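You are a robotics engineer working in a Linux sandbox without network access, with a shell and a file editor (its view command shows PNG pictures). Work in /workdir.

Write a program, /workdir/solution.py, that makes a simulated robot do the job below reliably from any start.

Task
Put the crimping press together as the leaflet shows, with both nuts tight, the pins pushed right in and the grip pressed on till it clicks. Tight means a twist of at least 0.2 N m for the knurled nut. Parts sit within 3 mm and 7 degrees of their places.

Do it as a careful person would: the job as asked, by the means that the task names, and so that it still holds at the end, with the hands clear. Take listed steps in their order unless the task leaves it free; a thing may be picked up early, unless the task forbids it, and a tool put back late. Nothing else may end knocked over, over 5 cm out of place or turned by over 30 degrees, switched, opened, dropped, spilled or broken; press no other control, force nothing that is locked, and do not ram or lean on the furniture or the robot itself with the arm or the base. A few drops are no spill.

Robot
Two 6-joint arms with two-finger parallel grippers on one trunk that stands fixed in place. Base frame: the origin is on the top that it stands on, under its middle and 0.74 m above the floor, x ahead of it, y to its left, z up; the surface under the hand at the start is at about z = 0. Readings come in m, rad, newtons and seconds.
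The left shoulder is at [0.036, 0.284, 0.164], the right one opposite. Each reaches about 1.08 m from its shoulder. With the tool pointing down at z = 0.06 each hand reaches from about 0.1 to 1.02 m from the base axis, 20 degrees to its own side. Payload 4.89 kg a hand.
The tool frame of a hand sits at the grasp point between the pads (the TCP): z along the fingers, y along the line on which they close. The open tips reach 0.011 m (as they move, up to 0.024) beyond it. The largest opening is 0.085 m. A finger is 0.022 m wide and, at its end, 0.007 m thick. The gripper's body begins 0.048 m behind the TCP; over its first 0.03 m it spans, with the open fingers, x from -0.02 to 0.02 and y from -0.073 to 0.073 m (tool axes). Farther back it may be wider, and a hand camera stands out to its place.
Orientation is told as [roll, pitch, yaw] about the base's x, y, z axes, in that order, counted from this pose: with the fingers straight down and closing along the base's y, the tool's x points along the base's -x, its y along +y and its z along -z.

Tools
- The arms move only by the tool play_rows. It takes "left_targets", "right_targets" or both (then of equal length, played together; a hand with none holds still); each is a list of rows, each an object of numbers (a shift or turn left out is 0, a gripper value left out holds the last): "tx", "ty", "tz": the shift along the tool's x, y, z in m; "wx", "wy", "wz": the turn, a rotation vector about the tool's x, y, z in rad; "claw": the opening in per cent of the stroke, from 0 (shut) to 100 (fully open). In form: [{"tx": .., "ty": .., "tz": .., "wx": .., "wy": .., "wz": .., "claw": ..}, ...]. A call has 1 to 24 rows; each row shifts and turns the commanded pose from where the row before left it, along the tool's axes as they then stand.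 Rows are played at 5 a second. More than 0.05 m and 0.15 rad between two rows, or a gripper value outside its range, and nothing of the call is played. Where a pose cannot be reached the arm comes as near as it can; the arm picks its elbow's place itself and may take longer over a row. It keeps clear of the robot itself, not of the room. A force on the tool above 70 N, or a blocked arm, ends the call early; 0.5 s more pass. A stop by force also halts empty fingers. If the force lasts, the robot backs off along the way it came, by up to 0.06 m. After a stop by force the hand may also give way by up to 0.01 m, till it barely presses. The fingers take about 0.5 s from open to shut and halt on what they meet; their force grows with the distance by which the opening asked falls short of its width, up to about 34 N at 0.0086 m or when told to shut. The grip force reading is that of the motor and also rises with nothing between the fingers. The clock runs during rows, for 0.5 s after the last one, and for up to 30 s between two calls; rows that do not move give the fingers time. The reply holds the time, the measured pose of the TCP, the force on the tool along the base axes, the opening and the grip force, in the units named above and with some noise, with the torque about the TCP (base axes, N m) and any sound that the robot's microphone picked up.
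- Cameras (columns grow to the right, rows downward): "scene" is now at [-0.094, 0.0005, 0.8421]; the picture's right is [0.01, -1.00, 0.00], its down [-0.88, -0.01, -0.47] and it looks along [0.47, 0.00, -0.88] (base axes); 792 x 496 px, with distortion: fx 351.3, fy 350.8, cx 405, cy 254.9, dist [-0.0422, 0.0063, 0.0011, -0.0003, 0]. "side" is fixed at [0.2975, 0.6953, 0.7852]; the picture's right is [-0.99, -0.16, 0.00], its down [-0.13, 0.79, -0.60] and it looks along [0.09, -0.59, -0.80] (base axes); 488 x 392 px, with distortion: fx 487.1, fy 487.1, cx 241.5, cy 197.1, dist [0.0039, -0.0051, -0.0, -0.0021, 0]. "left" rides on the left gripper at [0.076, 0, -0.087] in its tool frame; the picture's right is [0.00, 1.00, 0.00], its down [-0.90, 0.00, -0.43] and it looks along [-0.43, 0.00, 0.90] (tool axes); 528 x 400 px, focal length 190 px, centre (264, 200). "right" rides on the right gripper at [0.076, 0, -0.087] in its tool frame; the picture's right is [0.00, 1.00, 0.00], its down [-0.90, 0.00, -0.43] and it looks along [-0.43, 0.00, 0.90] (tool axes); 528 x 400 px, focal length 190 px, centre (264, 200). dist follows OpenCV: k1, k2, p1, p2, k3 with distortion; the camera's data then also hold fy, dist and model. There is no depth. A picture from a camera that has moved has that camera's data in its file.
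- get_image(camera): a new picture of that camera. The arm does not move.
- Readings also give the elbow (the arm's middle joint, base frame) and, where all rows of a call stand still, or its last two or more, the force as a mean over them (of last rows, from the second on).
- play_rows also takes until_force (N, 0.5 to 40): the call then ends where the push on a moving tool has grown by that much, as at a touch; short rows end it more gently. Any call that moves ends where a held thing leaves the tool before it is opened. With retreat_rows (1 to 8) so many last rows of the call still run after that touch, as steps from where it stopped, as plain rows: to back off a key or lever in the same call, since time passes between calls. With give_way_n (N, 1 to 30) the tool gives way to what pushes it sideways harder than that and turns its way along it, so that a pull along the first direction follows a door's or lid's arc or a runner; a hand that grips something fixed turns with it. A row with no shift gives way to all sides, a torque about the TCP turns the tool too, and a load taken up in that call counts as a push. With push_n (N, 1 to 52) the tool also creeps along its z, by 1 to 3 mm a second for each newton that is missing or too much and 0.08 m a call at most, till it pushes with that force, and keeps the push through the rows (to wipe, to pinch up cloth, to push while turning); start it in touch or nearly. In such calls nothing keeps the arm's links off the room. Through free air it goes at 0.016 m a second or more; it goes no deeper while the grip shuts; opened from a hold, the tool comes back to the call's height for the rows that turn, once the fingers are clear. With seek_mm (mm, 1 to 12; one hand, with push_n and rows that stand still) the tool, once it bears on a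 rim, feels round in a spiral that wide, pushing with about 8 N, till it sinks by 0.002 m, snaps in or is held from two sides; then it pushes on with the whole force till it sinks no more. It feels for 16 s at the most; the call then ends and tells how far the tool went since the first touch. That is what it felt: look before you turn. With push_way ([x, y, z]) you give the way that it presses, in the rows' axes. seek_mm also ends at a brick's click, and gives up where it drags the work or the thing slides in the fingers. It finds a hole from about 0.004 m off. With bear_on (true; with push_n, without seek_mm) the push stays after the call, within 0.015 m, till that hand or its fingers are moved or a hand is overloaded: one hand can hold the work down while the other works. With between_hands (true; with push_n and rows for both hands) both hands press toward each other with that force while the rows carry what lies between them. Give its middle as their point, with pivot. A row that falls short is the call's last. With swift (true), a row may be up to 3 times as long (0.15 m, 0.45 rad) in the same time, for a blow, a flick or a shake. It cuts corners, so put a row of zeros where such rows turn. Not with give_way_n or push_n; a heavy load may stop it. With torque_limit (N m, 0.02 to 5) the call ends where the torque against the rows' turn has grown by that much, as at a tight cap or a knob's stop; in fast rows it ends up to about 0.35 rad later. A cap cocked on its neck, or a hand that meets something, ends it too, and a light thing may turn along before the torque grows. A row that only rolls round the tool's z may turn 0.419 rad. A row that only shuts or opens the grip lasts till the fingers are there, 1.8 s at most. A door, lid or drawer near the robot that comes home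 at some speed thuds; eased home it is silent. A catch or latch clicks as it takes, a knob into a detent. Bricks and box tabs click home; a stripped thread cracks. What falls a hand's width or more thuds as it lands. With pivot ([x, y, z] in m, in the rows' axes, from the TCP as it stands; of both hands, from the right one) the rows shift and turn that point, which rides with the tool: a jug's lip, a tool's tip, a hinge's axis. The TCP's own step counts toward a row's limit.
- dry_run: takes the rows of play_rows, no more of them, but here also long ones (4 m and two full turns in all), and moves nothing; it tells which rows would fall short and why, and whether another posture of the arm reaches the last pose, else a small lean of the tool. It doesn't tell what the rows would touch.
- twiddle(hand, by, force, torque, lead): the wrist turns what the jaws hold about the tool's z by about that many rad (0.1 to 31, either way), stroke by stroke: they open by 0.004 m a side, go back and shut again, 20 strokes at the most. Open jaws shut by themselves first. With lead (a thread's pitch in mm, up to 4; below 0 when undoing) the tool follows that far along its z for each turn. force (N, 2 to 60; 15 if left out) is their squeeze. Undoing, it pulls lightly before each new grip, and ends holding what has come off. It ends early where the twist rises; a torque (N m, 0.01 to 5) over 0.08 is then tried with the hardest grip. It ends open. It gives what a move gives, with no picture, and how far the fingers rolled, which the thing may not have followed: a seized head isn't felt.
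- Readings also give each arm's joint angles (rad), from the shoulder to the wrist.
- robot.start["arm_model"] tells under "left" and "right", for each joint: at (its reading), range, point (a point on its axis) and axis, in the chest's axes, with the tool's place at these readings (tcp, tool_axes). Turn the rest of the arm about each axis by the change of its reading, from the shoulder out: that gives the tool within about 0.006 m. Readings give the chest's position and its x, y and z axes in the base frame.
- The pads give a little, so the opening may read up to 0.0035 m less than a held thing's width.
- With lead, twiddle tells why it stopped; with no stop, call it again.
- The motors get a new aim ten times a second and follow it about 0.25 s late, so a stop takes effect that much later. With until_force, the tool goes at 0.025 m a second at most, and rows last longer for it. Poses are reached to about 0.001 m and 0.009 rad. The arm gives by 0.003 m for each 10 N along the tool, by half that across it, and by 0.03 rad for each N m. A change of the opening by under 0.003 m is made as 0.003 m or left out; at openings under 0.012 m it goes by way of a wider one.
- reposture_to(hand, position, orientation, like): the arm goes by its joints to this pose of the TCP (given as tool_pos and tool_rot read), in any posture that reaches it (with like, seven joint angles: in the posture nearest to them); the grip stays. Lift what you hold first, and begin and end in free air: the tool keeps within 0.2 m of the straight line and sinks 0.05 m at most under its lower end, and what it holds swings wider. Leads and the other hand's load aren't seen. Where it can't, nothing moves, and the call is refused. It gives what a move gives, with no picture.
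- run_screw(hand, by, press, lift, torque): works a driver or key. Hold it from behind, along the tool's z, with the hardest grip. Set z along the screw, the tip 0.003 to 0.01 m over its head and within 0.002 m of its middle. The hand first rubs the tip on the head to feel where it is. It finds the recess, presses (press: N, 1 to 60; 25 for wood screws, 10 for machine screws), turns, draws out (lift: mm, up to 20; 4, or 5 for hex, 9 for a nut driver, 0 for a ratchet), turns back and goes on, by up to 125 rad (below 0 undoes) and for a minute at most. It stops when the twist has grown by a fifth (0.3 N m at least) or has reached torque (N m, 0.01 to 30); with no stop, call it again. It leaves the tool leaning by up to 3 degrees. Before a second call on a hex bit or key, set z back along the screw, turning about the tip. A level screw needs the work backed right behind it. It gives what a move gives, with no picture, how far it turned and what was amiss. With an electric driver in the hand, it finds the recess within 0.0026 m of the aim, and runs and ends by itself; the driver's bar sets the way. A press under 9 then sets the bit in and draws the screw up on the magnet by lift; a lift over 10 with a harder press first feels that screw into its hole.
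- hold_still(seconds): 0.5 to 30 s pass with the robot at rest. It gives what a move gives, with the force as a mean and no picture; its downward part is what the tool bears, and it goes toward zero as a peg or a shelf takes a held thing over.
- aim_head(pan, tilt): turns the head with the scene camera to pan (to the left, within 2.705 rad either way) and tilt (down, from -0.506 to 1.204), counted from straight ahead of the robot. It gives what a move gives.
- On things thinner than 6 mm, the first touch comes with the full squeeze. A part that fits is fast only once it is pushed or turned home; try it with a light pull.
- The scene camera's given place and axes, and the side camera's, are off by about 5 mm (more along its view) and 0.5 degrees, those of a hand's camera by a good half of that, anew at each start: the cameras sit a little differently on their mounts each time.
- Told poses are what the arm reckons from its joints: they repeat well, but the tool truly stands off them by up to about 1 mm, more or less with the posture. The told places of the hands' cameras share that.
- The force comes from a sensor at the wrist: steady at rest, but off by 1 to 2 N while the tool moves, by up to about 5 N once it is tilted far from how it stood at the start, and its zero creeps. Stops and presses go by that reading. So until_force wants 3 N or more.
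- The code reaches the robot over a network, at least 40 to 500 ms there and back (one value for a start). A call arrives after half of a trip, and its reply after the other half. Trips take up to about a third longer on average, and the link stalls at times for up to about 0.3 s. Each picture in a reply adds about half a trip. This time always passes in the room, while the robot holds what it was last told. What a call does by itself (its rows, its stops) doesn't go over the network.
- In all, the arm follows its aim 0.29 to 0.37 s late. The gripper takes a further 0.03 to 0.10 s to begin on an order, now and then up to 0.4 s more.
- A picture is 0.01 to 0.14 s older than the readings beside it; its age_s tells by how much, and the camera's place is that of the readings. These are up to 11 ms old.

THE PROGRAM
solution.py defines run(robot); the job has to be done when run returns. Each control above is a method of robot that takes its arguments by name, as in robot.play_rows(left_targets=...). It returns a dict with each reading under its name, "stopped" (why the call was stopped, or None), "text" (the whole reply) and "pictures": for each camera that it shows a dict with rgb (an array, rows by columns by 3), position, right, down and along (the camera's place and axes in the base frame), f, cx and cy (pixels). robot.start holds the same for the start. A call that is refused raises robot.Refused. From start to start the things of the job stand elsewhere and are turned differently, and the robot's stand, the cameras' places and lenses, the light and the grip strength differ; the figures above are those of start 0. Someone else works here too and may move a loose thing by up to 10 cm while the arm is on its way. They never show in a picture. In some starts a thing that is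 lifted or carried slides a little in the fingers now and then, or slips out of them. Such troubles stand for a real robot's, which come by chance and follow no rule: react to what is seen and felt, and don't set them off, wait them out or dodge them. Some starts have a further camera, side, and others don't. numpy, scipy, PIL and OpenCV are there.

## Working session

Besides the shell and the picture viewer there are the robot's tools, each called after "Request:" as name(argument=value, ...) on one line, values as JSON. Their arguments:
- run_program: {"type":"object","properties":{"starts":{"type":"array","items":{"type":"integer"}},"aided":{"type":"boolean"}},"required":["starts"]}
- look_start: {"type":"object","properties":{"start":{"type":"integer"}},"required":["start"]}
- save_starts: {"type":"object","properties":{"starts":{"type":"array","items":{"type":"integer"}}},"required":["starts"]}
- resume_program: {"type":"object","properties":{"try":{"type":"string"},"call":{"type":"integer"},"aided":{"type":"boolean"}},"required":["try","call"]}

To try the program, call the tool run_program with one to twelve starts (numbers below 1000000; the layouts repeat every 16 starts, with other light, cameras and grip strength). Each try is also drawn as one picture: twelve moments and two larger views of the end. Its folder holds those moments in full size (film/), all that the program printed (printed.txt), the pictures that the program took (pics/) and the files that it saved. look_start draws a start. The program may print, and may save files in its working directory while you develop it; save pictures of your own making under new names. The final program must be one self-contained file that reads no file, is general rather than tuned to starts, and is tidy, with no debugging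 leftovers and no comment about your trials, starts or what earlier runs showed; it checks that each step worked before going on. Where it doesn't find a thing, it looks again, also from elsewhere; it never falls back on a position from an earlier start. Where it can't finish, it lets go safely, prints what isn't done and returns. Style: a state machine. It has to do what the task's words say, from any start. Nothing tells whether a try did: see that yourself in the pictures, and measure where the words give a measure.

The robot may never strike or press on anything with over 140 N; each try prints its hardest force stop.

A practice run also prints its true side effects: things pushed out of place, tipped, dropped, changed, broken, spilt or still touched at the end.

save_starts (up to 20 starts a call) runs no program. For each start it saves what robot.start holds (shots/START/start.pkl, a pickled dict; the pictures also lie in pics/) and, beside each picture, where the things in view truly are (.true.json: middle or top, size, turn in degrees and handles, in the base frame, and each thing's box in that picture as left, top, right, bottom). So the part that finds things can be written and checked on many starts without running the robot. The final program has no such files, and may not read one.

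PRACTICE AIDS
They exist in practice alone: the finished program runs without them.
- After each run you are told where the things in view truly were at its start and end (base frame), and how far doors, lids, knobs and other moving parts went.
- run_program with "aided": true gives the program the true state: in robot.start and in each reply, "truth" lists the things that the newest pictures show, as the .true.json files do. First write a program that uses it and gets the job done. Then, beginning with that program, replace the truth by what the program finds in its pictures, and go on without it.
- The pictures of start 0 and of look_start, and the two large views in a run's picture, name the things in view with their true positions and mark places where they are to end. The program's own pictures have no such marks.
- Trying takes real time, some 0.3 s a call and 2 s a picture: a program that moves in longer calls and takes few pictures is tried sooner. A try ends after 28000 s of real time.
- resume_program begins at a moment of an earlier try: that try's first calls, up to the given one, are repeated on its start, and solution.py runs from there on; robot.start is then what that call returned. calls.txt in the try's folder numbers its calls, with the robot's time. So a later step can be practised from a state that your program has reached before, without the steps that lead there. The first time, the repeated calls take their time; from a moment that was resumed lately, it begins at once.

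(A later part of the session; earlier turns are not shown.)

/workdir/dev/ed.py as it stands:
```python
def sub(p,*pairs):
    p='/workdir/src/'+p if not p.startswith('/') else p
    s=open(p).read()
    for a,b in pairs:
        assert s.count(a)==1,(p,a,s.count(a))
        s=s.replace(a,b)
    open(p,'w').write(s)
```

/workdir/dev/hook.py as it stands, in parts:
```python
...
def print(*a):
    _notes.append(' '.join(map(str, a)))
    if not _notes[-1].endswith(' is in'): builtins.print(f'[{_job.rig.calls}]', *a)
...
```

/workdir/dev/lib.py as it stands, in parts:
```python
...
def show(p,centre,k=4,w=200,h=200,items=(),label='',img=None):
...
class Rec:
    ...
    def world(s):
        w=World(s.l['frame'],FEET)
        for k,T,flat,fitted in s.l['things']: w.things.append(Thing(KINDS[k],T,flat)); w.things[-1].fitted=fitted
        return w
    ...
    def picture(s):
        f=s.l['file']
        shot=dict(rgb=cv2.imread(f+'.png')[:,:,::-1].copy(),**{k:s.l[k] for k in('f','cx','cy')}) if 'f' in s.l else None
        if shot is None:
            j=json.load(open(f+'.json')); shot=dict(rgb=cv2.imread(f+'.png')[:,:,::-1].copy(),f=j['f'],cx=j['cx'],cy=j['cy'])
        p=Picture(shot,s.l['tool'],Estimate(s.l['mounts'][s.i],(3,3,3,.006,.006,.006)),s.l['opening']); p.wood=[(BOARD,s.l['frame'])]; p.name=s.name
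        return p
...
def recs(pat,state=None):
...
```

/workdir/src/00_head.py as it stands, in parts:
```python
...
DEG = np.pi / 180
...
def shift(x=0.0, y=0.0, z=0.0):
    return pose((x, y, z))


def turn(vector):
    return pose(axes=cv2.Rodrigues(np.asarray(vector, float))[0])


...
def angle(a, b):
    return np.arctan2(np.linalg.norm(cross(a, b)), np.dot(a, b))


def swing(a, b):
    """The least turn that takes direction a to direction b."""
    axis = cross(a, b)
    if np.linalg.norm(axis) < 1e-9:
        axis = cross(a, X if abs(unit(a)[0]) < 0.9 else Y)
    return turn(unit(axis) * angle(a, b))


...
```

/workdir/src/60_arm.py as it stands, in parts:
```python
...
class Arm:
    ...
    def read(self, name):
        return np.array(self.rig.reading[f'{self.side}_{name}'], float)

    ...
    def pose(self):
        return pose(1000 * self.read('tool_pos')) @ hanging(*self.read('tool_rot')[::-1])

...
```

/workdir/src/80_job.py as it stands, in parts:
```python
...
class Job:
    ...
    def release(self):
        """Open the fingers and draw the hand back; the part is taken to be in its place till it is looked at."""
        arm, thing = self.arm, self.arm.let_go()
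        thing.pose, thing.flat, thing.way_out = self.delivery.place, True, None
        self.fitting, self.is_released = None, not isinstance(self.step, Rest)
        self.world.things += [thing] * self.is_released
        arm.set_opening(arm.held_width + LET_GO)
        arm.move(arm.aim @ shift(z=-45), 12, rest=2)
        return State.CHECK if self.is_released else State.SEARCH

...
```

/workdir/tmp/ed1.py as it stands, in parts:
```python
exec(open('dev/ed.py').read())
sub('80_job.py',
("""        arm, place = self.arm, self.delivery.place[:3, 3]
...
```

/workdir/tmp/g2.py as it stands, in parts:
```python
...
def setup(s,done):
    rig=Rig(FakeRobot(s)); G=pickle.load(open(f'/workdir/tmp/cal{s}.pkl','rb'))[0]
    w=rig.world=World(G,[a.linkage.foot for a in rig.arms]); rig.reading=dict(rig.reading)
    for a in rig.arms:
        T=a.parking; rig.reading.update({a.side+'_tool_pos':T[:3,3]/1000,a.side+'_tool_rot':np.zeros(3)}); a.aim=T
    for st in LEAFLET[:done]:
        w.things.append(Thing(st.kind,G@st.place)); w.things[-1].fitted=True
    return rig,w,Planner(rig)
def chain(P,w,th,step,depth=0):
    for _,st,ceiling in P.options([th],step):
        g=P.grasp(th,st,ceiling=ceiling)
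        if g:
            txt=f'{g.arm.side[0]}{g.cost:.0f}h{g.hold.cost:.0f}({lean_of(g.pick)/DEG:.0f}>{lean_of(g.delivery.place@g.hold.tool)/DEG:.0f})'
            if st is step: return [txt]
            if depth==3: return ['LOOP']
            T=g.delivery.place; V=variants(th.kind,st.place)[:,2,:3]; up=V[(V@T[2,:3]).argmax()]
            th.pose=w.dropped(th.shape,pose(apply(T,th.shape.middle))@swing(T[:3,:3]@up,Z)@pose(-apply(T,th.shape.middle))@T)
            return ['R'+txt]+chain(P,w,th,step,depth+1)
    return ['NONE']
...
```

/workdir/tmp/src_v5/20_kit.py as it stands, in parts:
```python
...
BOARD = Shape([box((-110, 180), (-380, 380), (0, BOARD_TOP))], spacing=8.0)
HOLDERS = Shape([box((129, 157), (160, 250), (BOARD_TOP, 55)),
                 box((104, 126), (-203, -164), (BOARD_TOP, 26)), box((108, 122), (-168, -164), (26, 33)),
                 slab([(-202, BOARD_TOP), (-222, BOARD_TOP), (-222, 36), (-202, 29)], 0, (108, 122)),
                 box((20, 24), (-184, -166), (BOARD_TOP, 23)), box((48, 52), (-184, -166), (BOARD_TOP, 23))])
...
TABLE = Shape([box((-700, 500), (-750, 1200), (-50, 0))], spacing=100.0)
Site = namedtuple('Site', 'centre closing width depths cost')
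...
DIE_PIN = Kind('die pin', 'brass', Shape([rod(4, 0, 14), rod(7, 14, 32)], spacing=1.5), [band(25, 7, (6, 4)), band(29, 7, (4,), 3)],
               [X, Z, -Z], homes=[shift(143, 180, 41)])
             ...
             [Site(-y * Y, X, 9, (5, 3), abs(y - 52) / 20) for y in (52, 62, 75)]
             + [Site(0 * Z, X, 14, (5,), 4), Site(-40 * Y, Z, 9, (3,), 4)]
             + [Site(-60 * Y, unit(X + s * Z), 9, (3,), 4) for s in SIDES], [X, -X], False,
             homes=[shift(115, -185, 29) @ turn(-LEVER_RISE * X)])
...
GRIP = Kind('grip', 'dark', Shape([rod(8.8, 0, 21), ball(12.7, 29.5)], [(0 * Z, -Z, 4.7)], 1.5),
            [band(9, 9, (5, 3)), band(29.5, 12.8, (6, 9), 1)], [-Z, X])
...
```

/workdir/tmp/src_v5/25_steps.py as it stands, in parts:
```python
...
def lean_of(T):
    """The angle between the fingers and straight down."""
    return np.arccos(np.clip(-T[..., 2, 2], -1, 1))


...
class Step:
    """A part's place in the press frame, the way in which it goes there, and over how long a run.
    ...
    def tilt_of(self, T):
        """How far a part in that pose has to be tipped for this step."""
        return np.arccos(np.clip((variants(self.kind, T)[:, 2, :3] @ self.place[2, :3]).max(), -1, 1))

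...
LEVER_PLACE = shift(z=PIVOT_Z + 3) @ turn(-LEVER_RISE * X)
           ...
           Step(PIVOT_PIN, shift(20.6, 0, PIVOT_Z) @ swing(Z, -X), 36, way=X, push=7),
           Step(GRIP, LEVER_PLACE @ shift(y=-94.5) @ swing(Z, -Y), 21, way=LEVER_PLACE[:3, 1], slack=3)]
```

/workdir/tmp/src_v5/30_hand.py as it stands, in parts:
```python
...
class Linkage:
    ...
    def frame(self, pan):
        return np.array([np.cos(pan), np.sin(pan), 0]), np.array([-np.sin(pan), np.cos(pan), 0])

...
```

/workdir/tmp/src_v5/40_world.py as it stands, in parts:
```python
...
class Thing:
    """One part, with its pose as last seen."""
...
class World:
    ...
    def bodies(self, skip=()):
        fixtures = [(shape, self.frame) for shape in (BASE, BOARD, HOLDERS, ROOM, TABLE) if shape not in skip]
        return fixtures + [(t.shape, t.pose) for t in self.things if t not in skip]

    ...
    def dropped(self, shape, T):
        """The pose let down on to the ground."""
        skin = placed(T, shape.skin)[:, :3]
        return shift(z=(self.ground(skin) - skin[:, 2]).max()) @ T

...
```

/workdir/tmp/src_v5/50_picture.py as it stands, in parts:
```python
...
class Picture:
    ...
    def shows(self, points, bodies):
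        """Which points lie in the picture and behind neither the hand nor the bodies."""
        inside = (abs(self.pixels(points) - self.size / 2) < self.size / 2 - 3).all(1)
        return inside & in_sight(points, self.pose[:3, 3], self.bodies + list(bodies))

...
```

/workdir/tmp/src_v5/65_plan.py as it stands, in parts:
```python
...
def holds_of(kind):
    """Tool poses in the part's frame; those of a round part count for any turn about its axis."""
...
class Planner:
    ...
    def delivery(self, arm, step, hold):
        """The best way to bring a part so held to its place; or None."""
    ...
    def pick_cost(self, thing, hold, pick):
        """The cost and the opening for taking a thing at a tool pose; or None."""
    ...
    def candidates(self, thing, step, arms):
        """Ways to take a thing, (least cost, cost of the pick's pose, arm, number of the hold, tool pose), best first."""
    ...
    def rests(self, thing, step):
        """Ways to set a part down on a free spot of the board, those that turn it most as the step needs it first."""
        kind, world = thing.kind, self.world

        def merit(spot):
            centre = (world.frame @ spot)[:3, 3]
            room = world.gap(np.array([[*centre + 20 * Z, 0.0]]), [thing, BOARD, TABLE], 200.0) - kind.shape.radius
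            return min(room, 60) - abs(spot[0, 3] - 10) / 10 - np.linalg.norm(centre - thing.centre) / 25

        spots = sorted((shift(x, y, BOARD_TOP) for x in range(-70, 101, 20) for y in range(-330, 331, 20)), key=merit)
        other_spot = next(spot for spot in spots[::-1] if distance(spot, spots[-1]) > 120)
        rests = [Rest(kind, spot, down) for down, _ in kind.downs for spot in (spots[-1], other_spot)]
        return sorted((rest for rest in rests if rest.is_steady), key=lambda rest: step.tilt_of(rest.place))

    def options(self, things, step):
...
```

```bash
cd /workdir && for s in 129 131 137 139 140 141; do echo "== $s"; tail -22 runs/023_start$s/printed.txt | cut -c1-150 | uniq | awk 'NR<=9 || NR>=20'; done; ls runs/023_start129/pics | tail -5
```

```text
== 129
[176] DROP return spring 8 11 [320.  11. 218.]
[179] TRUE [([447, 264, 29], 0), ([329, 98, 29], 0)]
[180] ALIGN: the return spring slipped from the fingers
[188] the return spring is not in its place
[232] the guide bush is not where it was
[284] DROP ram plate 12 17 [335.  14. 222.]
[287] TRUE [([330, 132, 17], 0)]
[288] ALIGN: the ram plate slipped from the fingers
[342] PICK: the thrust cap slipped from the fingers
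[592] the press head is not to be found
[593] not done: press head, knurled nut, knurled nut, cam lever, pivot pin, grip
[593] clock 1281.2 real 2021 cpu 241
== 131
[58] DROP die pin 4 11 [386.  18. 162.]
[61] TRUE [([464, 131, 62], 90)]
[62] ALIGN: the die pin slipped from the fingers
[195] the die pin is not to be found
[196] not done: die pin, spring seat, spring seat, return spring, return spring, guide bush, guide bush, ram plate, crimping punch, thrust cap, press 
[196] clock 388.6 real 737 cpu 80
== 137
[259] TRUE [([325, 123, 29], 0), ([218, 236, 29], 0)]
[260] ALIGN: the return spring slipped from the fingers
[268] the return spring is not in its place
[366] INSERT: the ram plate stopped 4.1 mm short of its place
[393] DROP crimping punch 3 11 [283. 122. 234.]
[396] TRUE [([282, 123, 34], 0)]
[397] ALIGN: the crimping punch slipped from the fingers
[446] DROP press head 5 10 [406. -16. 228.]
[449] TRUE [([450, -15, 29], 0)]
[779] the pivot pin is not to be found
[780] not done: pivot pin, grip
[780] clock 1663.6 real 3320 cpu 259
== 139
[30] there is no way to take the anvil die as it seems to lie
[48] the anvil die is not where it was
[89] DROP die pin 11 11 [288. -64.  85.]
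[92] TRUE [([293, 9, 40], 90)]
[93] ALIGN: the die pin slipped from the fingers
[101] the die pin is not in its place
[109] there is no way to take the die pin as it seems to lie
[120] there is no way to take the die pin as it seems to lie
[126] there is no way to take the die pin as it seems to lie
== 140
[158] ALIGN: the spring seat slipped from the fingers
[179] the spring seat has slid in the fingers
[216] DROP return spring 1 16 [252. 226. 168.]
[219] TRUE [([253, 226, 29], 0), ([320, 10, 65], 0)]
[220] ALIGN: the return spring slipped from the fingers
[275] DROP guide bush 5 11 [ 422. -120.  199.]
[278] TRUE [([494, -118, 19], 0), ([320, 11, 94], 0)]
[279] ALIGN: the guide bush slipped from the fingers
[352] DROP thrust cap 6 16 [ 270. -282.  234.]
[672] the knurled nut is not to be found
[673] not done: knurled nut, cam lever, pivot pin, grip
[673] clock 1486.5 real 2536 cpu 188
== 141
[77] DROP spring seat 3 12 [200. 123. 192.]
[80] TRUE [([241, 195, 15], 0), ([94, -338, 12], 90)]
[81] ALIGN: the spring seat slipped from the fingers
[110] there is no way to take the spring seat as it seems to lie
[145] there is no way to take the spring seat as it seems to lie
[152] there is no way to take the spring seat as it seems to lie
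[158] there is no way to take the spring seat as it seems to lie
[164] there is no way to take the spring seat as it seems to lie
[170] there is no way to take the spring seat as it seems to lie
[231] clock 616.2 real 1383 cpu 458
636_right.png
638_right.json
638_right.png
640_right.json
640_right.png
```

```bash
cd /workdir && cat > tmp/j1.py <<'E'
exec(open('/workdir/dev/lib.py').read())
cases={129:(424,-71,33),131:(464,131,62),137:(303,-138,17),139:(273,224,16),140:(331,-31,146),141:(94,-338,12)}
ims=[]
for s,c in cases.items():
    rs=recs(f'023_start{s}')[-60:]; c=np.array(c,float)
    ok=[r for r in rs if r.picture.shows(c[None],r.world.bodies([TABLE,BOARD,HOLDERS]))[0]]
    ok.sort(key=lambda r:np.linalg.norm(r.picture.eye-c))
    sel=[]
    for r in ok:
        if all(angle(r.picture.eye-c,q.picture.eye-c)>0.5 for q in sel): sel.append(r)
    for r in (sel+sel+sel)[:3]: ims.append(show(r.picture,c,k=2.5,w=300,h=230,label=r.name))
    print(s,rs[-1].world.frame[:3,3])
cv2.imwrite('tmp/a.png',np.vstack([np.hstack(ims[i:i+6]) for i in range(0,18,6)]))
E
OMP_NUM_THREADS=1 python3 tmp/j1.py
```

```text
129 [320.35 -64.76  -0.26]
131 [320.03 -64.81   0.17]
137 [320.1  -15.28  -0.14]
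139 [320.24 -64.99  -0.28]
140 [320.22 -65.    -0.41]
141 [319.72 -65.12  -0.38]
```

View /workdir/tmp/a.png

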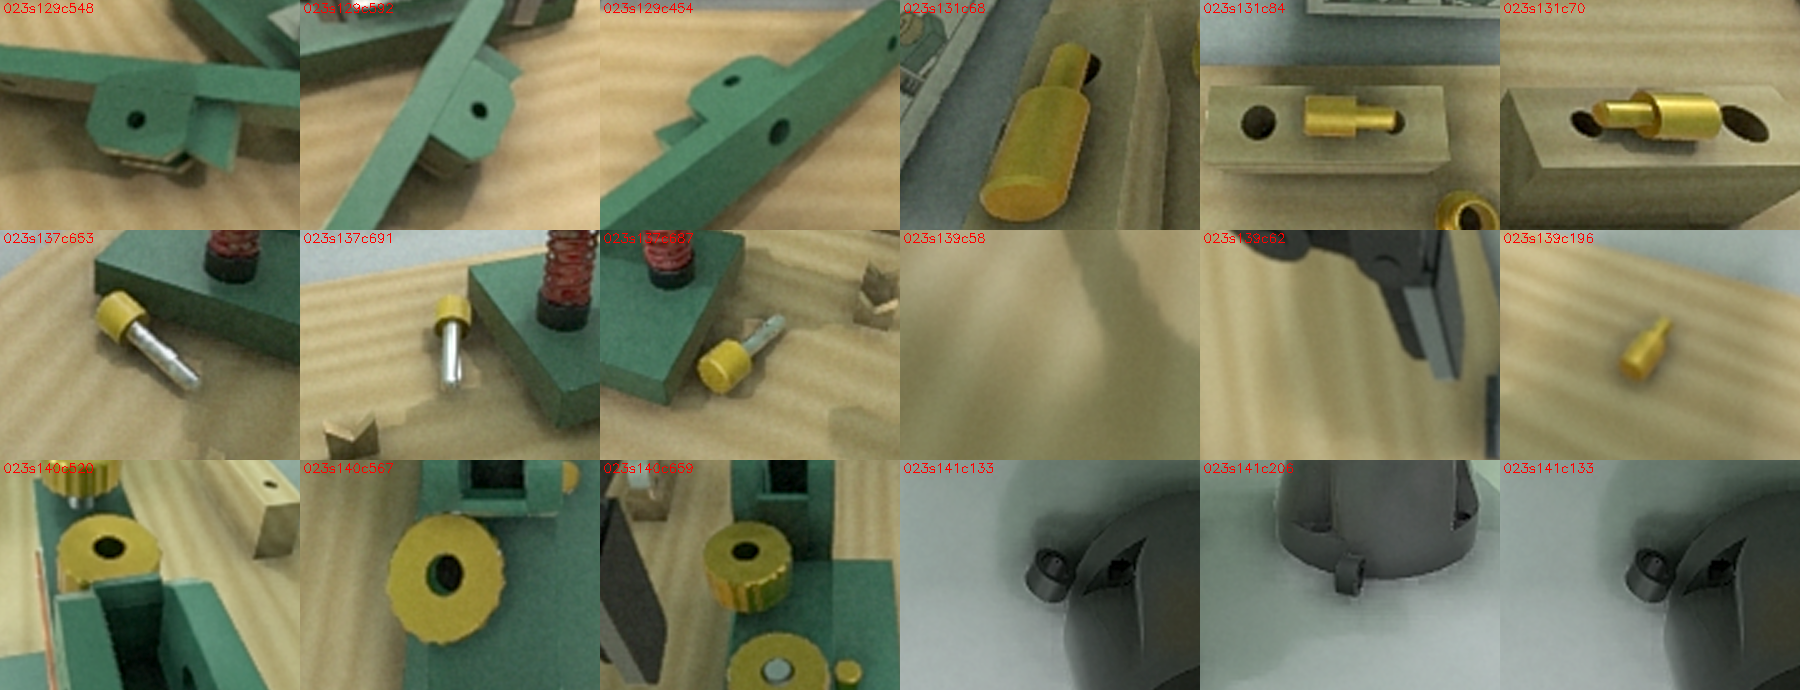

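```bash
cd /workdir && export OMP_NUM_THREADS=1; (timeout 560 python3 tmp/g2.py 8 0 1 2 4 6 8 > tmp/g2a.txt 2>&1 &) ; timeout 560 python3 tmp/g2.py 8 9 10 11 12 14 15 16 > tmp/g2b.txt 2>&1; sleep 5; cat tmp/g2a.txt tmp/g2b.txt | cut -c1-330
```

```text
anvil die [-0. -0.  1.] 30.9s Rl13h3(10>51)+Rr17h2(19>55)+l2h0(0>0) Rl11h2(10>51)+Rl19h2(19>55)+r2h0(0>0) Rl11h2(10>51)+Rl12h2(29>45)+l2h0(0>0) Rr11h3(30>31)+Rr9h2(21>21)+Rr6h2(11>11)+LOOP[15, -256] Rr11h2(0>61)+Rl17h3(9>60)+Rr9h1(20>35)+r3h0(0>0) Rr10h2(0>61)+Rl19h2(19>55)+r2h0(0>0) Rr14h3(30>31)+Rr5h2(11>11)+Rr5h2(11>11)+LOOP[
anvil die [ 1. -0. -0.] 2.3s Rl8h1(10>45)+l2h0(0>0) Rr9h1(20>35)+r2h0(0>0) Rr12h5(20>20)+Rr10h1(0>55)+r4h0(0>0) Rl10h1(20>35)+l2h0(0>0) Rr9h1(10>45)+r3h0(0>0) NONE[135, 270] Rl9h1(10>45)+l3h0(0>0) Rr10h1(10>45)+r4h1(10>10)
anvil die [-0.   0.9  0.3] 1.3s Rr13h2(19>55)+l2h0(0>0) Rl15h2(19>55)+l2h0(0>0) Rr12h2(19>55)+r4h0(0>0) Rl12h2(39>35)+l2h0(0>0) Rr12h2(19>55)+r3h0(0>0) Rl13h2(19>55)+l2h0(0>0) Rr12h2(19>55)+l3h0(0>0) Rr17h3(39>35)+l7h0(0>0)
die pin [ 1.  -0.1  0. ] 16.7s r29h12(50>40) Rr8h4(6>6)+Rl6h4(6>6)+Rl6h4(6>6)+LOOP[116, 18] r26h12(60>30) Rr8h4(6>9)+r25h12(60>30) Rl7h4(6>6)+Rl7h4(6>6)+Rl7h4(6>6)+LOOP[70, 136] NONE[-31, -73] l27h12(60>30) Rl7h4(6>9)+Rl7h4(9>9)+Rl7h4(9>9)+LOOP[28, 330]
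crimping punch [-0.  0.  1.] 2.7s Rl11h3(0>60)+l15h1(8>80) Rr11h3(20>41)+r15h1(8>80) Rl10h3(20>41)+l15h1(8>80) Rl10h3(10>51)+l14h1(8>80) Rr11h3(30>33)+r16h1(8>80) Rr10h3(10>51)+r15h1(8>80) Rr10h3(20>41)+l15h1(8>80) Rr10h3(30>37)+r16h1(10>80)
crimping punch [ 1.  -0.1 -0.1] 3.1s l20h1(8>80) r17h1(8>80) l13h0(16>70) NONE[-69, -293] l16h1(8>80) Rr5h0(10>8)+r16h1(8>80) l16h1(10>80) r15h1(8>80)
thrust cap [ 0. -0.  1.] 2.9s Rl6h1(0>35)+Rl16h1(30>55)+l2h0(0>0) Rl5h1(0>35)+Rl21h3(36>55)+l2h0(0>0) Rr5h1(0>35)+Rr17h3(36>55)+r3h0(0>0) Rr5h1(0>35)+Rr22h6(38>55)+l2h0(0>0) Rr5h1(0>35)+Rr15h2(31>55)+r2h0(0>0) Rr5h1(0>35)+Rr15h2(31>55)+r2h0(0>0) Rr6h1(0>35)+Rr23h6(38>55)+l2h0(0>0) Rl6h1(0>35)+Rl13h1(30>55)+l2h0(0>0)
thrust cap [ 0.9 -0.1  0.3] 7.3s Rr14h1(30>55)+l2h0(0>0) Rr13h1(30>55)+r2h0(0>0) Rl14h1(31>55)+l2h0(0>0) Rr13h1(30>55)+r3h1(10>10) Rr7h2(22>6)+Rr3h1(6>6)+Rr3h1(6>6)+LOOP[-29, -131] Rr14h1(30>55)+l2h0(0>0) Rr14h1(40>45)+l2h0(0>0) Rr15h1(30>55)+r3h1(10>10)
press head [1. 0. 0.] 1.8s Rl12h4(10>55)+l3h0(0>0) Rl12h4(10>55)+l4h0(10>10) Rl15h4(40>55)+l3h0(0>0) Rl11h4(10>55)+l5h0(0>0) Rr15h4(20>45)+l3h0(0>0) Rr13h4(10>55)+r4h0(10>10) Rr14h4(20>45)+l3h0(0>0) Rl12h4(10>55)+l4h0(10>10)
press head [-1. -0. -0.] 1.9s Rr11h4(10>55)+r5h0(10>10) Rr12h7(0>0)+Rl14h4(10>55)+l4h0(10>10) Rr12h4(10>55)+r5h0(10>10) Rl11h4(10>55)+l5h0(10>10) Rr12h4(10>55)+r5h0(10>10) Rl27h13(40>55)+l4h0(10>10) Rl12h4(10>55)+l3h0(0>0) Rl12h4(10>55)+l5h0(10>10)
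knurled nut [-0.  0.  1.] 9.5s Rr14h2(20>55)+l15h1(31>60) Rl13h2(20>55)+l14h0(13>80) Rr14h2(20>55)+Rr9h0(6>55)+r3h0(0>0) Rr15h5(50>28)+r15h2(51>40) Rr15h4(20>55)+Rr7h0(6>55)+r2h0(0>0) Rl13h2(20>55)+l14h0(21>70) Rl14h4(20>56)+l15h1(22>70) Rr13h2(20>55)+l15h2(21>70)
knurled nut [ 1.  -0.1  0. ] 10.6s Rl8h1(12>45)+l2h0(0>0) Rr10h1(21>35)+r2h0(0>0) r15h2(21>70) Rr16h4(24>55)+r4h1(10>10) Rr8h0(9>55)+r3h0(0>0) NONE[-12, 44] l15h1(22>70) Rr9h1(31>30)+l2h0(0>0)
cam lever [ 1. -0. -0.] 10.3s Rr10h5(11>11)+Rr10h4(1>1)+Rr10h4(1>1)+LOOP[8, -347] NONE[113, -239] Rl7h4(1>1)+Rl6h4(1>1)+Rl6h4(1>1)+LOOP[34, 204] Rl19h9(1>1)+Rr10h4(9>9)+Rr10h4(9>9)+LOOP[-11, -268] Rl7h4(1>1)+Rl6h4(1>1)+Rl6h4(1>1)+LOOP[126, 274] Rr7h4(1>1)+Rr6h4(1>1)+Rr6h4(1>1)+LOOP[-12, -174] Rl10h5(1>1)+Rl7h4(1>1)+Rl7h4(1>1)+LO
cam lever [-1. -0.  0.] 15.7s Rl8h4(1>1)+Rl8h4(1>1)+Rl8h4(1>1)+LOOP[8, 271] Rr8h5(1>1)+Rr6h4(1>1)+Rr6h4(1>1)+LOOP[8, -159] Rr7h4(1>1)+Rl6h4(1>1)+Rl6h4(1>1)+LOOP[-28, 167] Rl13h5(19>19)+Rl6h4(1>1)+Rl6h4(1>1)+LOOP[-5, 148] Rl8h4(1>2)+Rl6h4(1>2)+Rl6h4(1>2)+LOOP[-68, 289] Rl7h4(1>1)+Rl8h4(1>1)+Rl8h4(1>1)+LOOP[98, 260] Rl7h4(1>1)+Rl6
```

```bash
cd /workdir && cp -r src tmp/src_v6 && python3 - <<'E'
exec(open('dev/ed.py').read())
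sub('20_kit.py',("""             + [Site(0 * Z, X, 14, (5,), 4), Site(-40 * Y, Z, 9, (3,), 4)]
""","""             + [Site(0 * Z, X, 14, (5,), 4)] + [Site(-y * Y, Z, 9, (3.5,), 4) for y in (52, 62, 75)]
"""))
sub('25_steps.py',("""           Step(GRIP, LEVER_PLACE @ shift(y=-94.5) @ swing(Z, -Y), 21, way=LEVER_PLACE[:3, 1], slack=3)]
""","""           Step(GRIP, LEVER_PLACE @ shift(y=-94.5) @ swing(Z, -Y), 21, way=LEVER_PLACE[:3, 1], slack=3)]
BACK_TO_HOLDER = Step(DIE_PIN, DIE_PIN.homes[0], 14, drop=6)
"""))
sub('65_plan.py',("""        return sorted((rest for rest in rests if rest.is_steady), key=lambda rest: step.tilt_of(rest.place))
""","""        steady = [BACK_TO_HOLDER] * (kind is DIE_PIN) + [rest for rest in rests if rest.is_steady]
        return sorted(steady, key=lambda rest: step.tilt_of(rest.place))
"""))
sub('80_job.py',("None, not isinstance(self.step, Rest)","None, self.step is self.todo[0]"))
E
export OMP_NUM_THREADS=1; (timeout 500 python3 tmp/g2.py 12 1 > tmp/g2a.txt 2>&1 &) ; timeout 500 python3 tmp/g2.py 8 14 > tmp/g2b.txt 2>&1; sleep 5; cat tmp/g2a.txt tmp/g2b.txt | cut -c1-600
```

```text
cam lever [ 1. -0. -0.] 20.7s Rl9h4(1>1)+Rl8h4(1>1)+Rl8h4(1>1)+LOOP[34, 315] r29h9(32>80) Rl7h4(1>1)+Rl7h4(1>1)+Rl7h4(1>1)+LOOP[-24, 202] Rr10h5(11>11)+Rr10h5(11>11)+Rr10h5(11>11)+LOOP[15, -256] Rl12h4(1>1)+Rr8h4(1>1)+Rr8h4(1>1)+LOOP[-41, -238] r28h9(32>80) Rr8h4(1>1)+Rl7h4(1>1)+Rl7h4(1>1)+LOOP[119, 79] Rr11h5(11>11)+Rr10h5(11>11)+Rr10h5(11>11)+LOOP[93, -260]
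cam lever [-1. -0.  0.] 7.7s r28h9(31>80) Rl8h4(1>1)+l26h9(31>80) r27h9(31>80) r26h9(31>80) r29h9(32>80) l27h9(31>80) r26h9(31>80) r27h9(31>80)
```

```bash
cd /workdir && sleep 120; cat tmp/g2a.txt | cut -c1-900; pgrep -fa g2.py
```

```text
8315 timeout 500 python3 tmp/g2.py 12 1
```

```bash
cd /workdir && pkill -f g2.py; cat > tmp/j2.py <<'E'
src=open('/workdir/tmp/g2.py').read().split("if __name__")[0]; exec(src)
rig,w,P=setup(2,1)
kind=DIE_PIN; down=kind.downs[0][0]; print(down)
T=w.dropped(kind.shape,w.frame@pose((28,250,0))@turn(1*Z)@swing(down,-Z)@pose(-kind.shape.middle))
th=Thing(kind,T); w.things.append(th)
t=time.time(); seen=set()
for floor,cost,arm,k,pick in P.candidates(th,BACK_TO_HOLDER,rig.arms[:1]):
    if k in seen: continue
    h=holds_of(kind)[k]; pc=P.pick_cost(th,h,pick)
    if not pc: continue
    seen.add(k); d=P.delivery(arm,BACK_TO_HOLDER,h)
    print(k,round(floor,1),h.tool[:3,3],round(lean_of(h.tool)/DEG),round(lean_of(pick)/DEG),pc,d and (d.cost,d.short),round(time.time()-t,1))
    if len(seen)>14: break
E
OMP_NUM_THREADS=1 python3 tmp/j2.py
```

```text
[ 0.99 -0.11  0.  ]
145 19.5 [-21.9    0.    28.86] 80 12 (np.float64(2.4002786792459863), 25) None 0.2
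161 20.0 [-22.78   0.    27.44] 70 21 (np.float64(2.2208145474868854), 25) None 0.3
385 20.2 [21.9   0.   28.86] 80 12 (np.float64(2.40027867924598), 25) (np.float64(10.050981117099905), np.int64(6)) 0.3
146 20.9 [-22.86   0.    23.45] 80 12 (np.float64(1.0026885830265273), 25) None 0.3
130 21.0 [-22.24   0.    25.  ] 90 6 (np.float64(0.21872424310512875), 25) None 0.3
372 21.1 [22.78  0.   27.44] 70 21 (np.float64(2.2208145474868792), 25) None 0.4
400 21.3 [22.24  0.   25.  ] 90 6 (np.float64(0.21872424310512684), 25) None 0.4
387 21.6 [22.86  0.   23.45] 80 12 (np.float64(1.0026885830265233), 25) None 0.5
132 22.4 [-22.24   0.    30.5 ] 90 6 (np.float64(0.21872424310512875), 25) None 0.5
131 22.4 [-22.24   0.    19.5 ] 90 6 (np.float64(0.21872424310512972), 25) None 0.5
635 22.5 [-21.9    0.    32.86] 80 12 (np.float64(2.40027867924598), 25) None 0.5
402 22.7 [22.24  0.   19.5 ] 90 6 (np.float64(0.21872424310512684), 25) None 0.5
401 22.7 [22.24  0.   30.5 ] 90 6 (np.float64(0.21872424310512587), 25) None 0.6
178 23.0 [-23.26   0.    29.19] 60 31 (np.float64(2.5833858970916657), 25) None 0.6
646 23.0 [-22.78   0.    31.44] 70 21 (np.float64(2.2208145474868823), 25) (np.float64(10.140927618926522), np.int64(4)) 0.7
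```

```bash
cd /workdir && sed -i "s/th.pose=w.dropped(th.shape,pose(apply(T,th.shape.middle))/th.pose=T if st is BACK_TO_HOLDER else w.dropped(th.shape,pose(apply(T,th.shape.middle))/" tmp/g2.py && OMP_NUM_THREADS=1 timeout 500 python3 tmp/g2.py 16 1 | cut -c1-900
```

```text
die pin [ 1.  -0.1  0. ] 3.1s Rl21h4(12>80)+l4h1(0>0) Rl24h8(7>90)+l4h1(0>0) Rl19h4(12>80)+l4h1(0>0) Rl22h4(12>80)+l4h1(0>0) Rl29h8(9>90)+l4h1(0>0) Rl8h5(6>6)+Rl22h4(12>80)+l4h1(0>0) Rr22h9(50>40)+l4h1(0>0) Rl27h8(6>90)+l4h1(0>0) Rl25h8(21>70)+l4h1(0>0) Rl23h8(13>80)+l4h1(0>0) Rr22h9(60>30)+l4h1(0>0) NONE[146, 264] Rr11h4(9>7)+Rl27h8(6>90)+l4h1(0>0) Rl23h9(50>40)+l4h1(0>0) Rl21h4(12>80)+l4h1(0>0) NONE[135, 270]
die pin [ 0. -0.  1.] 3.8s Rl8h1(0>55)+Rl20h4(12>80)+l4h1(0>0) Rr9h1(0>55)+Rl23h4(12>80)+l4h1(0>0) Rr9h1(0>55)+Rl24h4(12>80)+l4h1(0>0) Rr8h1(0>55)+Rr9h4(12>12)+Rr9h4(12>12)+LOOP[91, -225] Rr13h5(20>35)+Rr27h12(31>60)+l4h1(0>0) Rl8h1(0>55)+Rl20h4(12>80)+l4h1(0>0) Rr9h1(0>55)+Rl19h4(12>80)+l4h1(0>0) Rl9h1(0>55)+Rl18h4(12>80)+l4h1(0>0) Rr15h5(20>35)+Rl26h8(6>90)+l4h1(0>0) Rr8h1(0>55)+Rl22h4(12>80)+l4h1(0>0) Rl13h4(20>35)+Rl19h4(12>80)+l4h1(0>0) Rl8h1(0>55)+Rl18h4(12>80)+l4h1(0>0) Rr13h5(20>35)+Rr27h12(31>60)+l4h1(0>0) Rr8h1(0>55)+Rl22h4(12>80)+l4h1(0>0) Rr9h1(0>55)+Rl19h4(12>80)+l4h1(0>0) Rr9h1(0>55)+Rl18h4(12>80)+l4h1(0>0)
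```

```bash
cd /workdir && python3 - <<'E'
import re
L=open('runs/023_start129/notes.txt').read().split('\n')
i=[k for k,l in enumerate(L) if 'press head' in l][0]
print('\n'.join(l[:170] for l in L[i:i+34]))
E
cat src/50_picture.py | sed -n 95,237p
```

```text
  [194 456s] gone press head [395.6  -55.77  27.85] -0.3 [396.4  -52.01  27.18]
  [194 456s] search [320.19  11.23  44.75] lacks []
  [194 456s] == return spring  left cost 3.2 hold 0.0 lean 0->0 short 17.0 [329.  98.  28.]
  [198 467s] refit 2 215 0.54 [-0.18 -0.31  0.24] 0.1 True
  [201 472s] grip 21.9 21.0 <[ 0.74 -0.09  0.37] [-1 -7 -4]> [ 0.9 -0.1 -0.4] 22.9
  [204 478s] TRUE held [0.2 0.3 0.1] tilt 0 0.3
  [204 478s] frame 0.26 [ 0.11 -0.34  0.06] [ 1.35  0.02 -2.02]
  [204 478s] in hand 113 144 0.42 0.54 drift 1.0 <[ 0.68 -0.02 -0.26] [ -2 -42   1]>
  [206 481s] advance 114.0 left 114.07 <[ 0.41 -0.23 -0.  ] [ 2 -4 -5]> [ 0.3  0.  -1. ] [0.04 0.04 0.04]
  [207 482s] advance 107.0 left 106.87 <[-0.47 -0.54  0.  ] [0 5 4]> [ 0.6 -0.2 -0.3] [0.04 0.08 0.04]
  [208 484s] advance 83.0 left 82.07 <[-0.72 -0.18  0.  ] [0 5 4]> [0.4 0.1 0.2] [0.01 0.05 0.04]
  [209 486s] advance 76.0 left 75.07 <[-0.5  -0.09  0.  ] [0 5 4]> [ 0.4  0.1 -0.4] [-0.01  0.06  0.06]
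  [210 489s] advance 17.0 left 16.27 <[-0.97  0.52  0.01] [0 5 4]> [ 0.7 -0.3 -0.3] [0.06 0.12 0.01]
  [213 492s] frame 0.25 [-0.57 -0.1  -0.25] [-0.03  0.    0.09]
  [213 492s] check [51.21  0.34  0.1 ] [52.23  0.34  1.92]
the return spring is in
  [213 492s] == return spring  left cost 3.2 hold 0.0 lean 0->0 short 17.0 [447. 265.  29.]
  [215 498s] refit 1 96 0.5 [-0.24 -0.5  -0.1 ] 0.1 True
  [218 503s] grip 21.6 21.0 <[-1.03 -0.21  0.44] [3 0 0]> [ 0.1  0.1 -0.3] 23.2
  [221 509s] TRUE held [-0.91 -0.35  0.17] tilt 1 0.4
  [221 509s] frame 0.3 [-0.04  0.07 -0.03] [ 0.11 -0.   -0.16]
  [221 509s] in hand 138 164 0.51 0.61 drift 1.2 <[ 0.99 -0.1   1.34] [ -6 -60  -2]>
  [223 512s] advance 114.0 left 113.67 <[-0.31  0.03 -0.  ] [-5  5 -2]> [ 0.6 -0.6 -0.4] [0.12 0.08 0.03]
  [224 514s] advance 107.0 left 107.17 <[-0.1   0.13 -0.  ] [ 5 -2 -2]> [ 0.4 -0.5 -0.2] [0.09 0.05 0.01]
  [225 516s] advance 83.0 left 83.07 <[0.06 0.02 0.  ] [ 5 -2 -2]> [ 0.2 -0.3 -0.8] [0.05 0.02 0.03]
  [226 517s] advance 76.0 left 75.87 <[0.18 0.12 0.  ] [ 5 -2 -2]> [0.4 0.  0.3] [0.01 0.06 0.02]
  [227 520s] advance 17.0 left 17.17 <[ 0.21 -0.6   0.  ] [ 5 -2 -2]> [ 0.6 -0.4 -0.3] [0.07 0.09 0.04]
  [230 524s] frame 0.27 [-0.32 -0.52 -0.14] [ 0.92  0.03 -2.17]
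  [230 524s] check [65.21  0.43  0.4 ] [68.42  0.45  3.09]
the return spring is in
  [230 524s] == guide bush  left cost 3.0 hold 0.0 lean 0->0 short 0.0 [450.  72.  19.]
  [232 529s] refit 1 63 0.24 [-0.08  0.4  -0.08] 0.0 True
the guide bush is not where it was
  [238 540s] search [450.09  71.65  18.56] lacks []

    def pixels(self, points):
        return self.project(apply(inverse(self.pose), points))

    def cover(self, bodies):
        """A mask of the pixels that the bodies cover."""
        mask = np.zeros(self.size[::-1], np.uint8)
        for shape, T in bodies:
            for corners in shape.pieces:
                local = apply(inverse(self.pose) @ T, corners)
                front, back = local[local[:, 2] > 10], local[local[:, 2] <= 10, None]
                if len(front):
                    cuts = front + (back - front) * (front[:, 2:] - 10) / (front[:, 2:] - back[..., 2:])
                    outline = self.project(np.vstack([front, cuts.reshape(-1, 3)]))
                    cv2.fillConvexPoly(mask, cv2.convexHull(np.int32(8 * outline)), 1, shift=3)
        return mask

    def shows(self, points, bodies):
        """Which points lie in the picture and behind neither the hand nor the bodies."""
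        inside = (abs(self.pixels(points) - self.size / 2) < self.size / 2 - 3).all(1)
        return inside & in_sight(points, self.pose[:3, 3], self.bodies + list(bodies))

    def steepness(self, pixels, normals):
        """How strongly the picture changes across the normals."""
        across = sum(sample(slope, pixels) * np.float32(normals[..., k, None]) for k, slope in enumerate(self.slopes))
        return np.sqrt(np.einsum('...k,...k', across, across))


class Sighting:
    """The edges that a shape should show in a picture, in the pose carrier @ estimate.pose @ offset.

    The bodies may hide it; with None, not even the hand does.
    """

    def __init__(self, picture, shape, estimate, bodies=(), carrier=np.eye(4), offset=np.eye(4), weight=1.0):
        self.picture, self.shape, self.estimate = picture, shape, estimate
        self.bodies, self.carrier, self.offset, self.weight = bodies, carrier, offset, weight

    @property
    def pose(self):
        return self.carrier @ self.estimate.pose @ self.offset

    def edges(self):
        """Edge points in the camera's frame, their pixels, outward normals and lengths there, and which are outline."""
        picture, T = self.picture, self.pose
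        seen = inverse(picture.pose) @ T
        points, tangents, lengths, outline = self.shape.contour(inverse(seen)[:3, 3])
        if self.bodies is not None and len(points):
            shown = picture.shows(apply(T, points), self.bodies)
            points, tangents, lengths, outline = (values[shown] for values in (points, tangents, lengths, outline))
        local = apply(seen, points)
        pixels = picture.project(local)
        along = picture.project(apply(seen, points + 0.01 * tangents)) - pixels
        stretch = np.linalg.norm(along, axis=1) + 1e-9
        normals = along[:, ::-1] * (-1, 1) / stretch[:, None]
        return local, pixels, normals, np.minimum(lengths * stretch / 0.01, 4), outline

    def support(self, shifts, colour=None, every=1):
        """For each shift of the shape, rough evidence for it in the picture."""
        local, _, normals, lengths, outline = (values[::every] for values in self.edges())
        if len(local) < 3:
            return np.zeros(len(shifts))
        picture = self.picture
        pixels = picture.project(local + (shifts @ (inverse(picture.pose) @ self.carrier)[:3, :3].T)[:, None])
        steep, aside = picture.steepness(pixels, normals), picture.steepness(pixels, normals[:, ::-1] * (-1, 1))
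        evidence = np.tanh((steep - 0.8 * aside) / (0.025 if colour == 'steel' else 0.04)) - 0.35
        if colour not in (None, 'steel'):
            inside, outside = (sample(picture.cues[colour], pixels + side * normals) for side in (-1.6, 1.6))
            evidence += 0.4 * outline * (inside - outside) + 0.2 * (inside - 0.7)
        return evidence @ lengths

    def nearest_edges(self, pixels, normals, reach):
        """Offsets along the normals to the picture's nearest edges, and how clear these are, from 0 to 1."""
        steps = np.linspace(-reach, reach, 13 if reach < 4 else 25)
        steep = self.picture.steepness(pixels[:, None] + steps[:, None] * normals[:, None], normals[:, None])
        before, here, after = steep[:, :-2], steep[:, 1:-1], steep[:, 2:]
        merit = np.where((here >= before) & (here > after), np.sqrt(here) * np.exp(-(steps[1:-1] / reach) ** 2), 0)
        peak = steps[1:-1][merit.argmax(1)]
        around = pixels + (peak + np.c_[[-0.7, 0, 0.7]])[..., None] * normals
        low, top, high = self.picture.steepness(around, normals)
        top_aside = self.picture.steepness(around[1], normals[:, ::-1] * (-1, 1))
        offsets = peak + 0.7 * np.clip(0.5 * (low - high) / np.minimum(low - 2 * top + high, -1e-9), -0.7, 0.7)
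        return offsets, (merit.max(1) > 0) * np.tanh(np.maximum(top - 0.7 * top_aside - 0.002, 0) / 0.018)

    def agreement(self, colour=None):
        """The evidence for the shape just where it is, from its edges and its colour; and the length of its edges."""
        _, pixels, normals, lengths, outline = self.edges()
        if len(pixels) < 3:
            return 0.0, 0.0
        offsets, clear = self.nearest_edges(pixels, normals, 2.5)
        evidence = (clear * np.exp(-(offsets / 1.1) ** 2) - np.where(outline, 0.35, 0.3)) @ lengths
        if colour not in (None, 'steel'):
            covered = self.picture.cover([(self.shape, self.pose)])
            x, y, w, h = cv2.boundingRect(covered)
            area = np.s_[y:y + h, x:x + w]
            filled = ((self.picture.cues[colour][area] - 0.35) * covered[area] * self.picture.past_hand[area]).sum()
            evidence += filled * distance(self.picture.pose, self.pose) / 1500
        return evidence, lengths.sum()

    def matches(self, reach):
        """Offsets to the picture's nearest edges, their weights, and how they answer to the estimate and the mount."""
        local, pixels, normals, lengths, _ = self.edges()
        if len(local) < 3:
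            return None
        picture = self.picture
        offsets, clear = self.nearest_edges(pixels, normals, reach)
        pull = np.c_[normals, -(normals * local[:, :2]).sum(1) / local[:, 2]] * (picture.f / local[:, 2:])
        answers = []
        for frame in (inverse(picture.pose) @ self.carrier @ self.estimate.about,
                      inverse(picture.mount.pose) @ picture.mount.about):
            answers.append(np.c_[pull @ frame[:3, :3], cross(local - frame[:3, 3], pull) @ frame[:3, :3]])
        return offsets, self.weight * lengths * clear ** 2 / 4, answers[0], -answers[1]


def adjust(sightings, estimates, reaches=(4, 3, 2, 2)):
    """Change the estimates so that the edges of the sightings meet those in the pictures."""
    stiffness = np.concatenate([np.array(e.spread, float) ** -2 for e in estimates])
    for reach in reaches:
        rows = [np.zeros((0, 2 + len(stiffness)))]
        for sighting in sightings:
            found = sighting.matches(reach)
            if found:
                offsets, weights, by_pose, by_mount = found
                rows.append(np.column_stack([offsets, weights] + [
                    by_pose * (e is sighting.estimate) + by_mount * (e is sighting.picture.mount) for e in estimates]))
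        offsets, weights, J = np.split(np.vstack(rows), (1, 2), axis=1)
        moved, step = np.concatenate([e.moved for e in estimates]), np.zeros(len(stiffness))
        for tolerance in np.array([1, 0.6, 0.4, 0.3, 0.25]) * reach:
            w = weights / (1 + ((offsets - J @ step[:, None]) / tolerance) ** 2) / 0.5 ** 2
            step = np.linalg.solve(J.T @ (J * w) + np.diag(stiffness), (J * w).T @ offsets[:, 0] - stiffness * moved)
        for estimate, part in zip(estimates, step.reshape(-1, 6)):
            estimate.change(part)


def lattice(step, *spans):
    """Shifts along x, y and z, each up to its span either way."""
    return np.stack(np.meshgrid(*[step * np.arange(-(s // step), s // step + 1) for s in spans]), -1).reshape(-1, 3)


def agreement(sightings, colour=None):
    """The summed evidence of the sightings, and its share of the length of their edges."""
    evidence, length = np.sum([s.agreement(colour) for s in sightings] + [(0, 30)], 0)
    return evidence, evidence / length
```

```bash
cd /workdir && grep -n "press head\|refit\|survey\|search" runs/023_start129/notes.txt | tail -32 | cut -c1-150; cat > tmp/j3.py <<'E'
exec(open('/workdir/dev/lib.py').read())
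last=None
for r in recs('023_start129'):
    tr=r.l['truth']; tr=tr['things'] if isinstance(tr,dict) else tr or []
    for t in tr:
        if t['name']=='press head':
            k=(tuple(np.round(1000*np.array(t['centre']))),t['tilt'],t.get('turn'))
            if k!=last: print(r.call,r.state,k); last=k
E
OMP_NUM_THREADS=1 python3 tmp/j3.py
```

```text
191:  [338 735s] refit 1 46 0.3 [-0.71  0.04  0.04] 0.1 True
195:  [350 756s] search [ 212.51 -417.08   56.99] lacks []
197:  [354 766s] refit 2 147 0.4 [-0.14 -0.16 -0.02] 0.0 True
203:  [371 793s] search [ 228.01 -409.66  105.69] lacks []
205:  [375 804s] refit 2 163 0.45 [ 0.26  0.05 -0.23] 0.0 True
216:  [388 828s] == press head  right cost 4.4 hold 0.0 lean 0->0 short 0.0 [ 433. -118.   29.]
217:  [390 832s] refit 1 763 0.87 [0.18 0.45 0.57] 0.1 True
219:DROP press head 13 30 [389. -92. 228.]
222:ALIGN: the press head slipped from the fingers
223:  [409 868s] search [388.97 -91.91 214.55] lacks ['press head']
224:  [445 930s] survey [320.35 -64.76  -0.26] lacks []
225:  [445 930s] == press head REST left cost 12.6 hold 4.0 lean 10->55 short 0 [426. -82.  48.]
226:  [451 950s] refit 2 241 0.12 [-1.48  8.45  0.82] 2.4 False
227:the press head is not where it was
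228:  [458 966s] search [425.7  -81.55  48.04] lacks ['press head']
229:  [489 1022s] survey [320.35 -64.76  -0.26] lacks []
230:  [489 1022s] == press head REST left cost 12.5 hold 4.0 lean 10->55 short 0 [416. -71.  48.]
231:  [495 1047s] refit 2 195 0.1 [ 0.97 -0.75 -0.27] 2.7 False
232:the press head is not where it was
233:  [503 1069s] search [415.91 -71.02  48.34] lacks ['press head']
234:  [534 1127s] survey [320.35 -64.76  -0.26] lacks []
235:  [534 1127s] == press head  left cost 4.5 hold 0.0 lean 4->0 short 0.0 [411. -77.  51.]
236:  [540 1152s] refit 2 158 0.07 [-0.44 -0.53 -0.29] 0.1 True
237:the press head is not where it was
238:  [548 1174s] search [411.24 -76.76  51.46] lacks ['press head']
239:  [579 1229s] survey [320.35 -64.76  -0.26] lacks []
240:  [579 1229s] == press head  right cost 4.2 hold 0.0 lean 0->0 short 0.0 [414. -78.  53.]
241:  [586 1258s] refit 2 -35 -0.02 [-1.78 -1.48  1.16] 6.7 False
242:the press head is not where it was
243:  [592 1270s] search [414.09 -78.25  52.84] lacks ['press head']
244:the press head is not to be found
245:not done: press head, knurled nut, knurled nut, cam lever, pivot pin, grip
3 survey ((np.float64(395.0), np.float64(-56.0), np.float64(29.0)), 0, None)
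89 search ((np.float64(432.0), np.float64(-117.0), np.float64(29.0)), 0, None)
404 search ((np.float64(424.0), np.float64(-71.0), np.float64(33.0)), 115, None)
```

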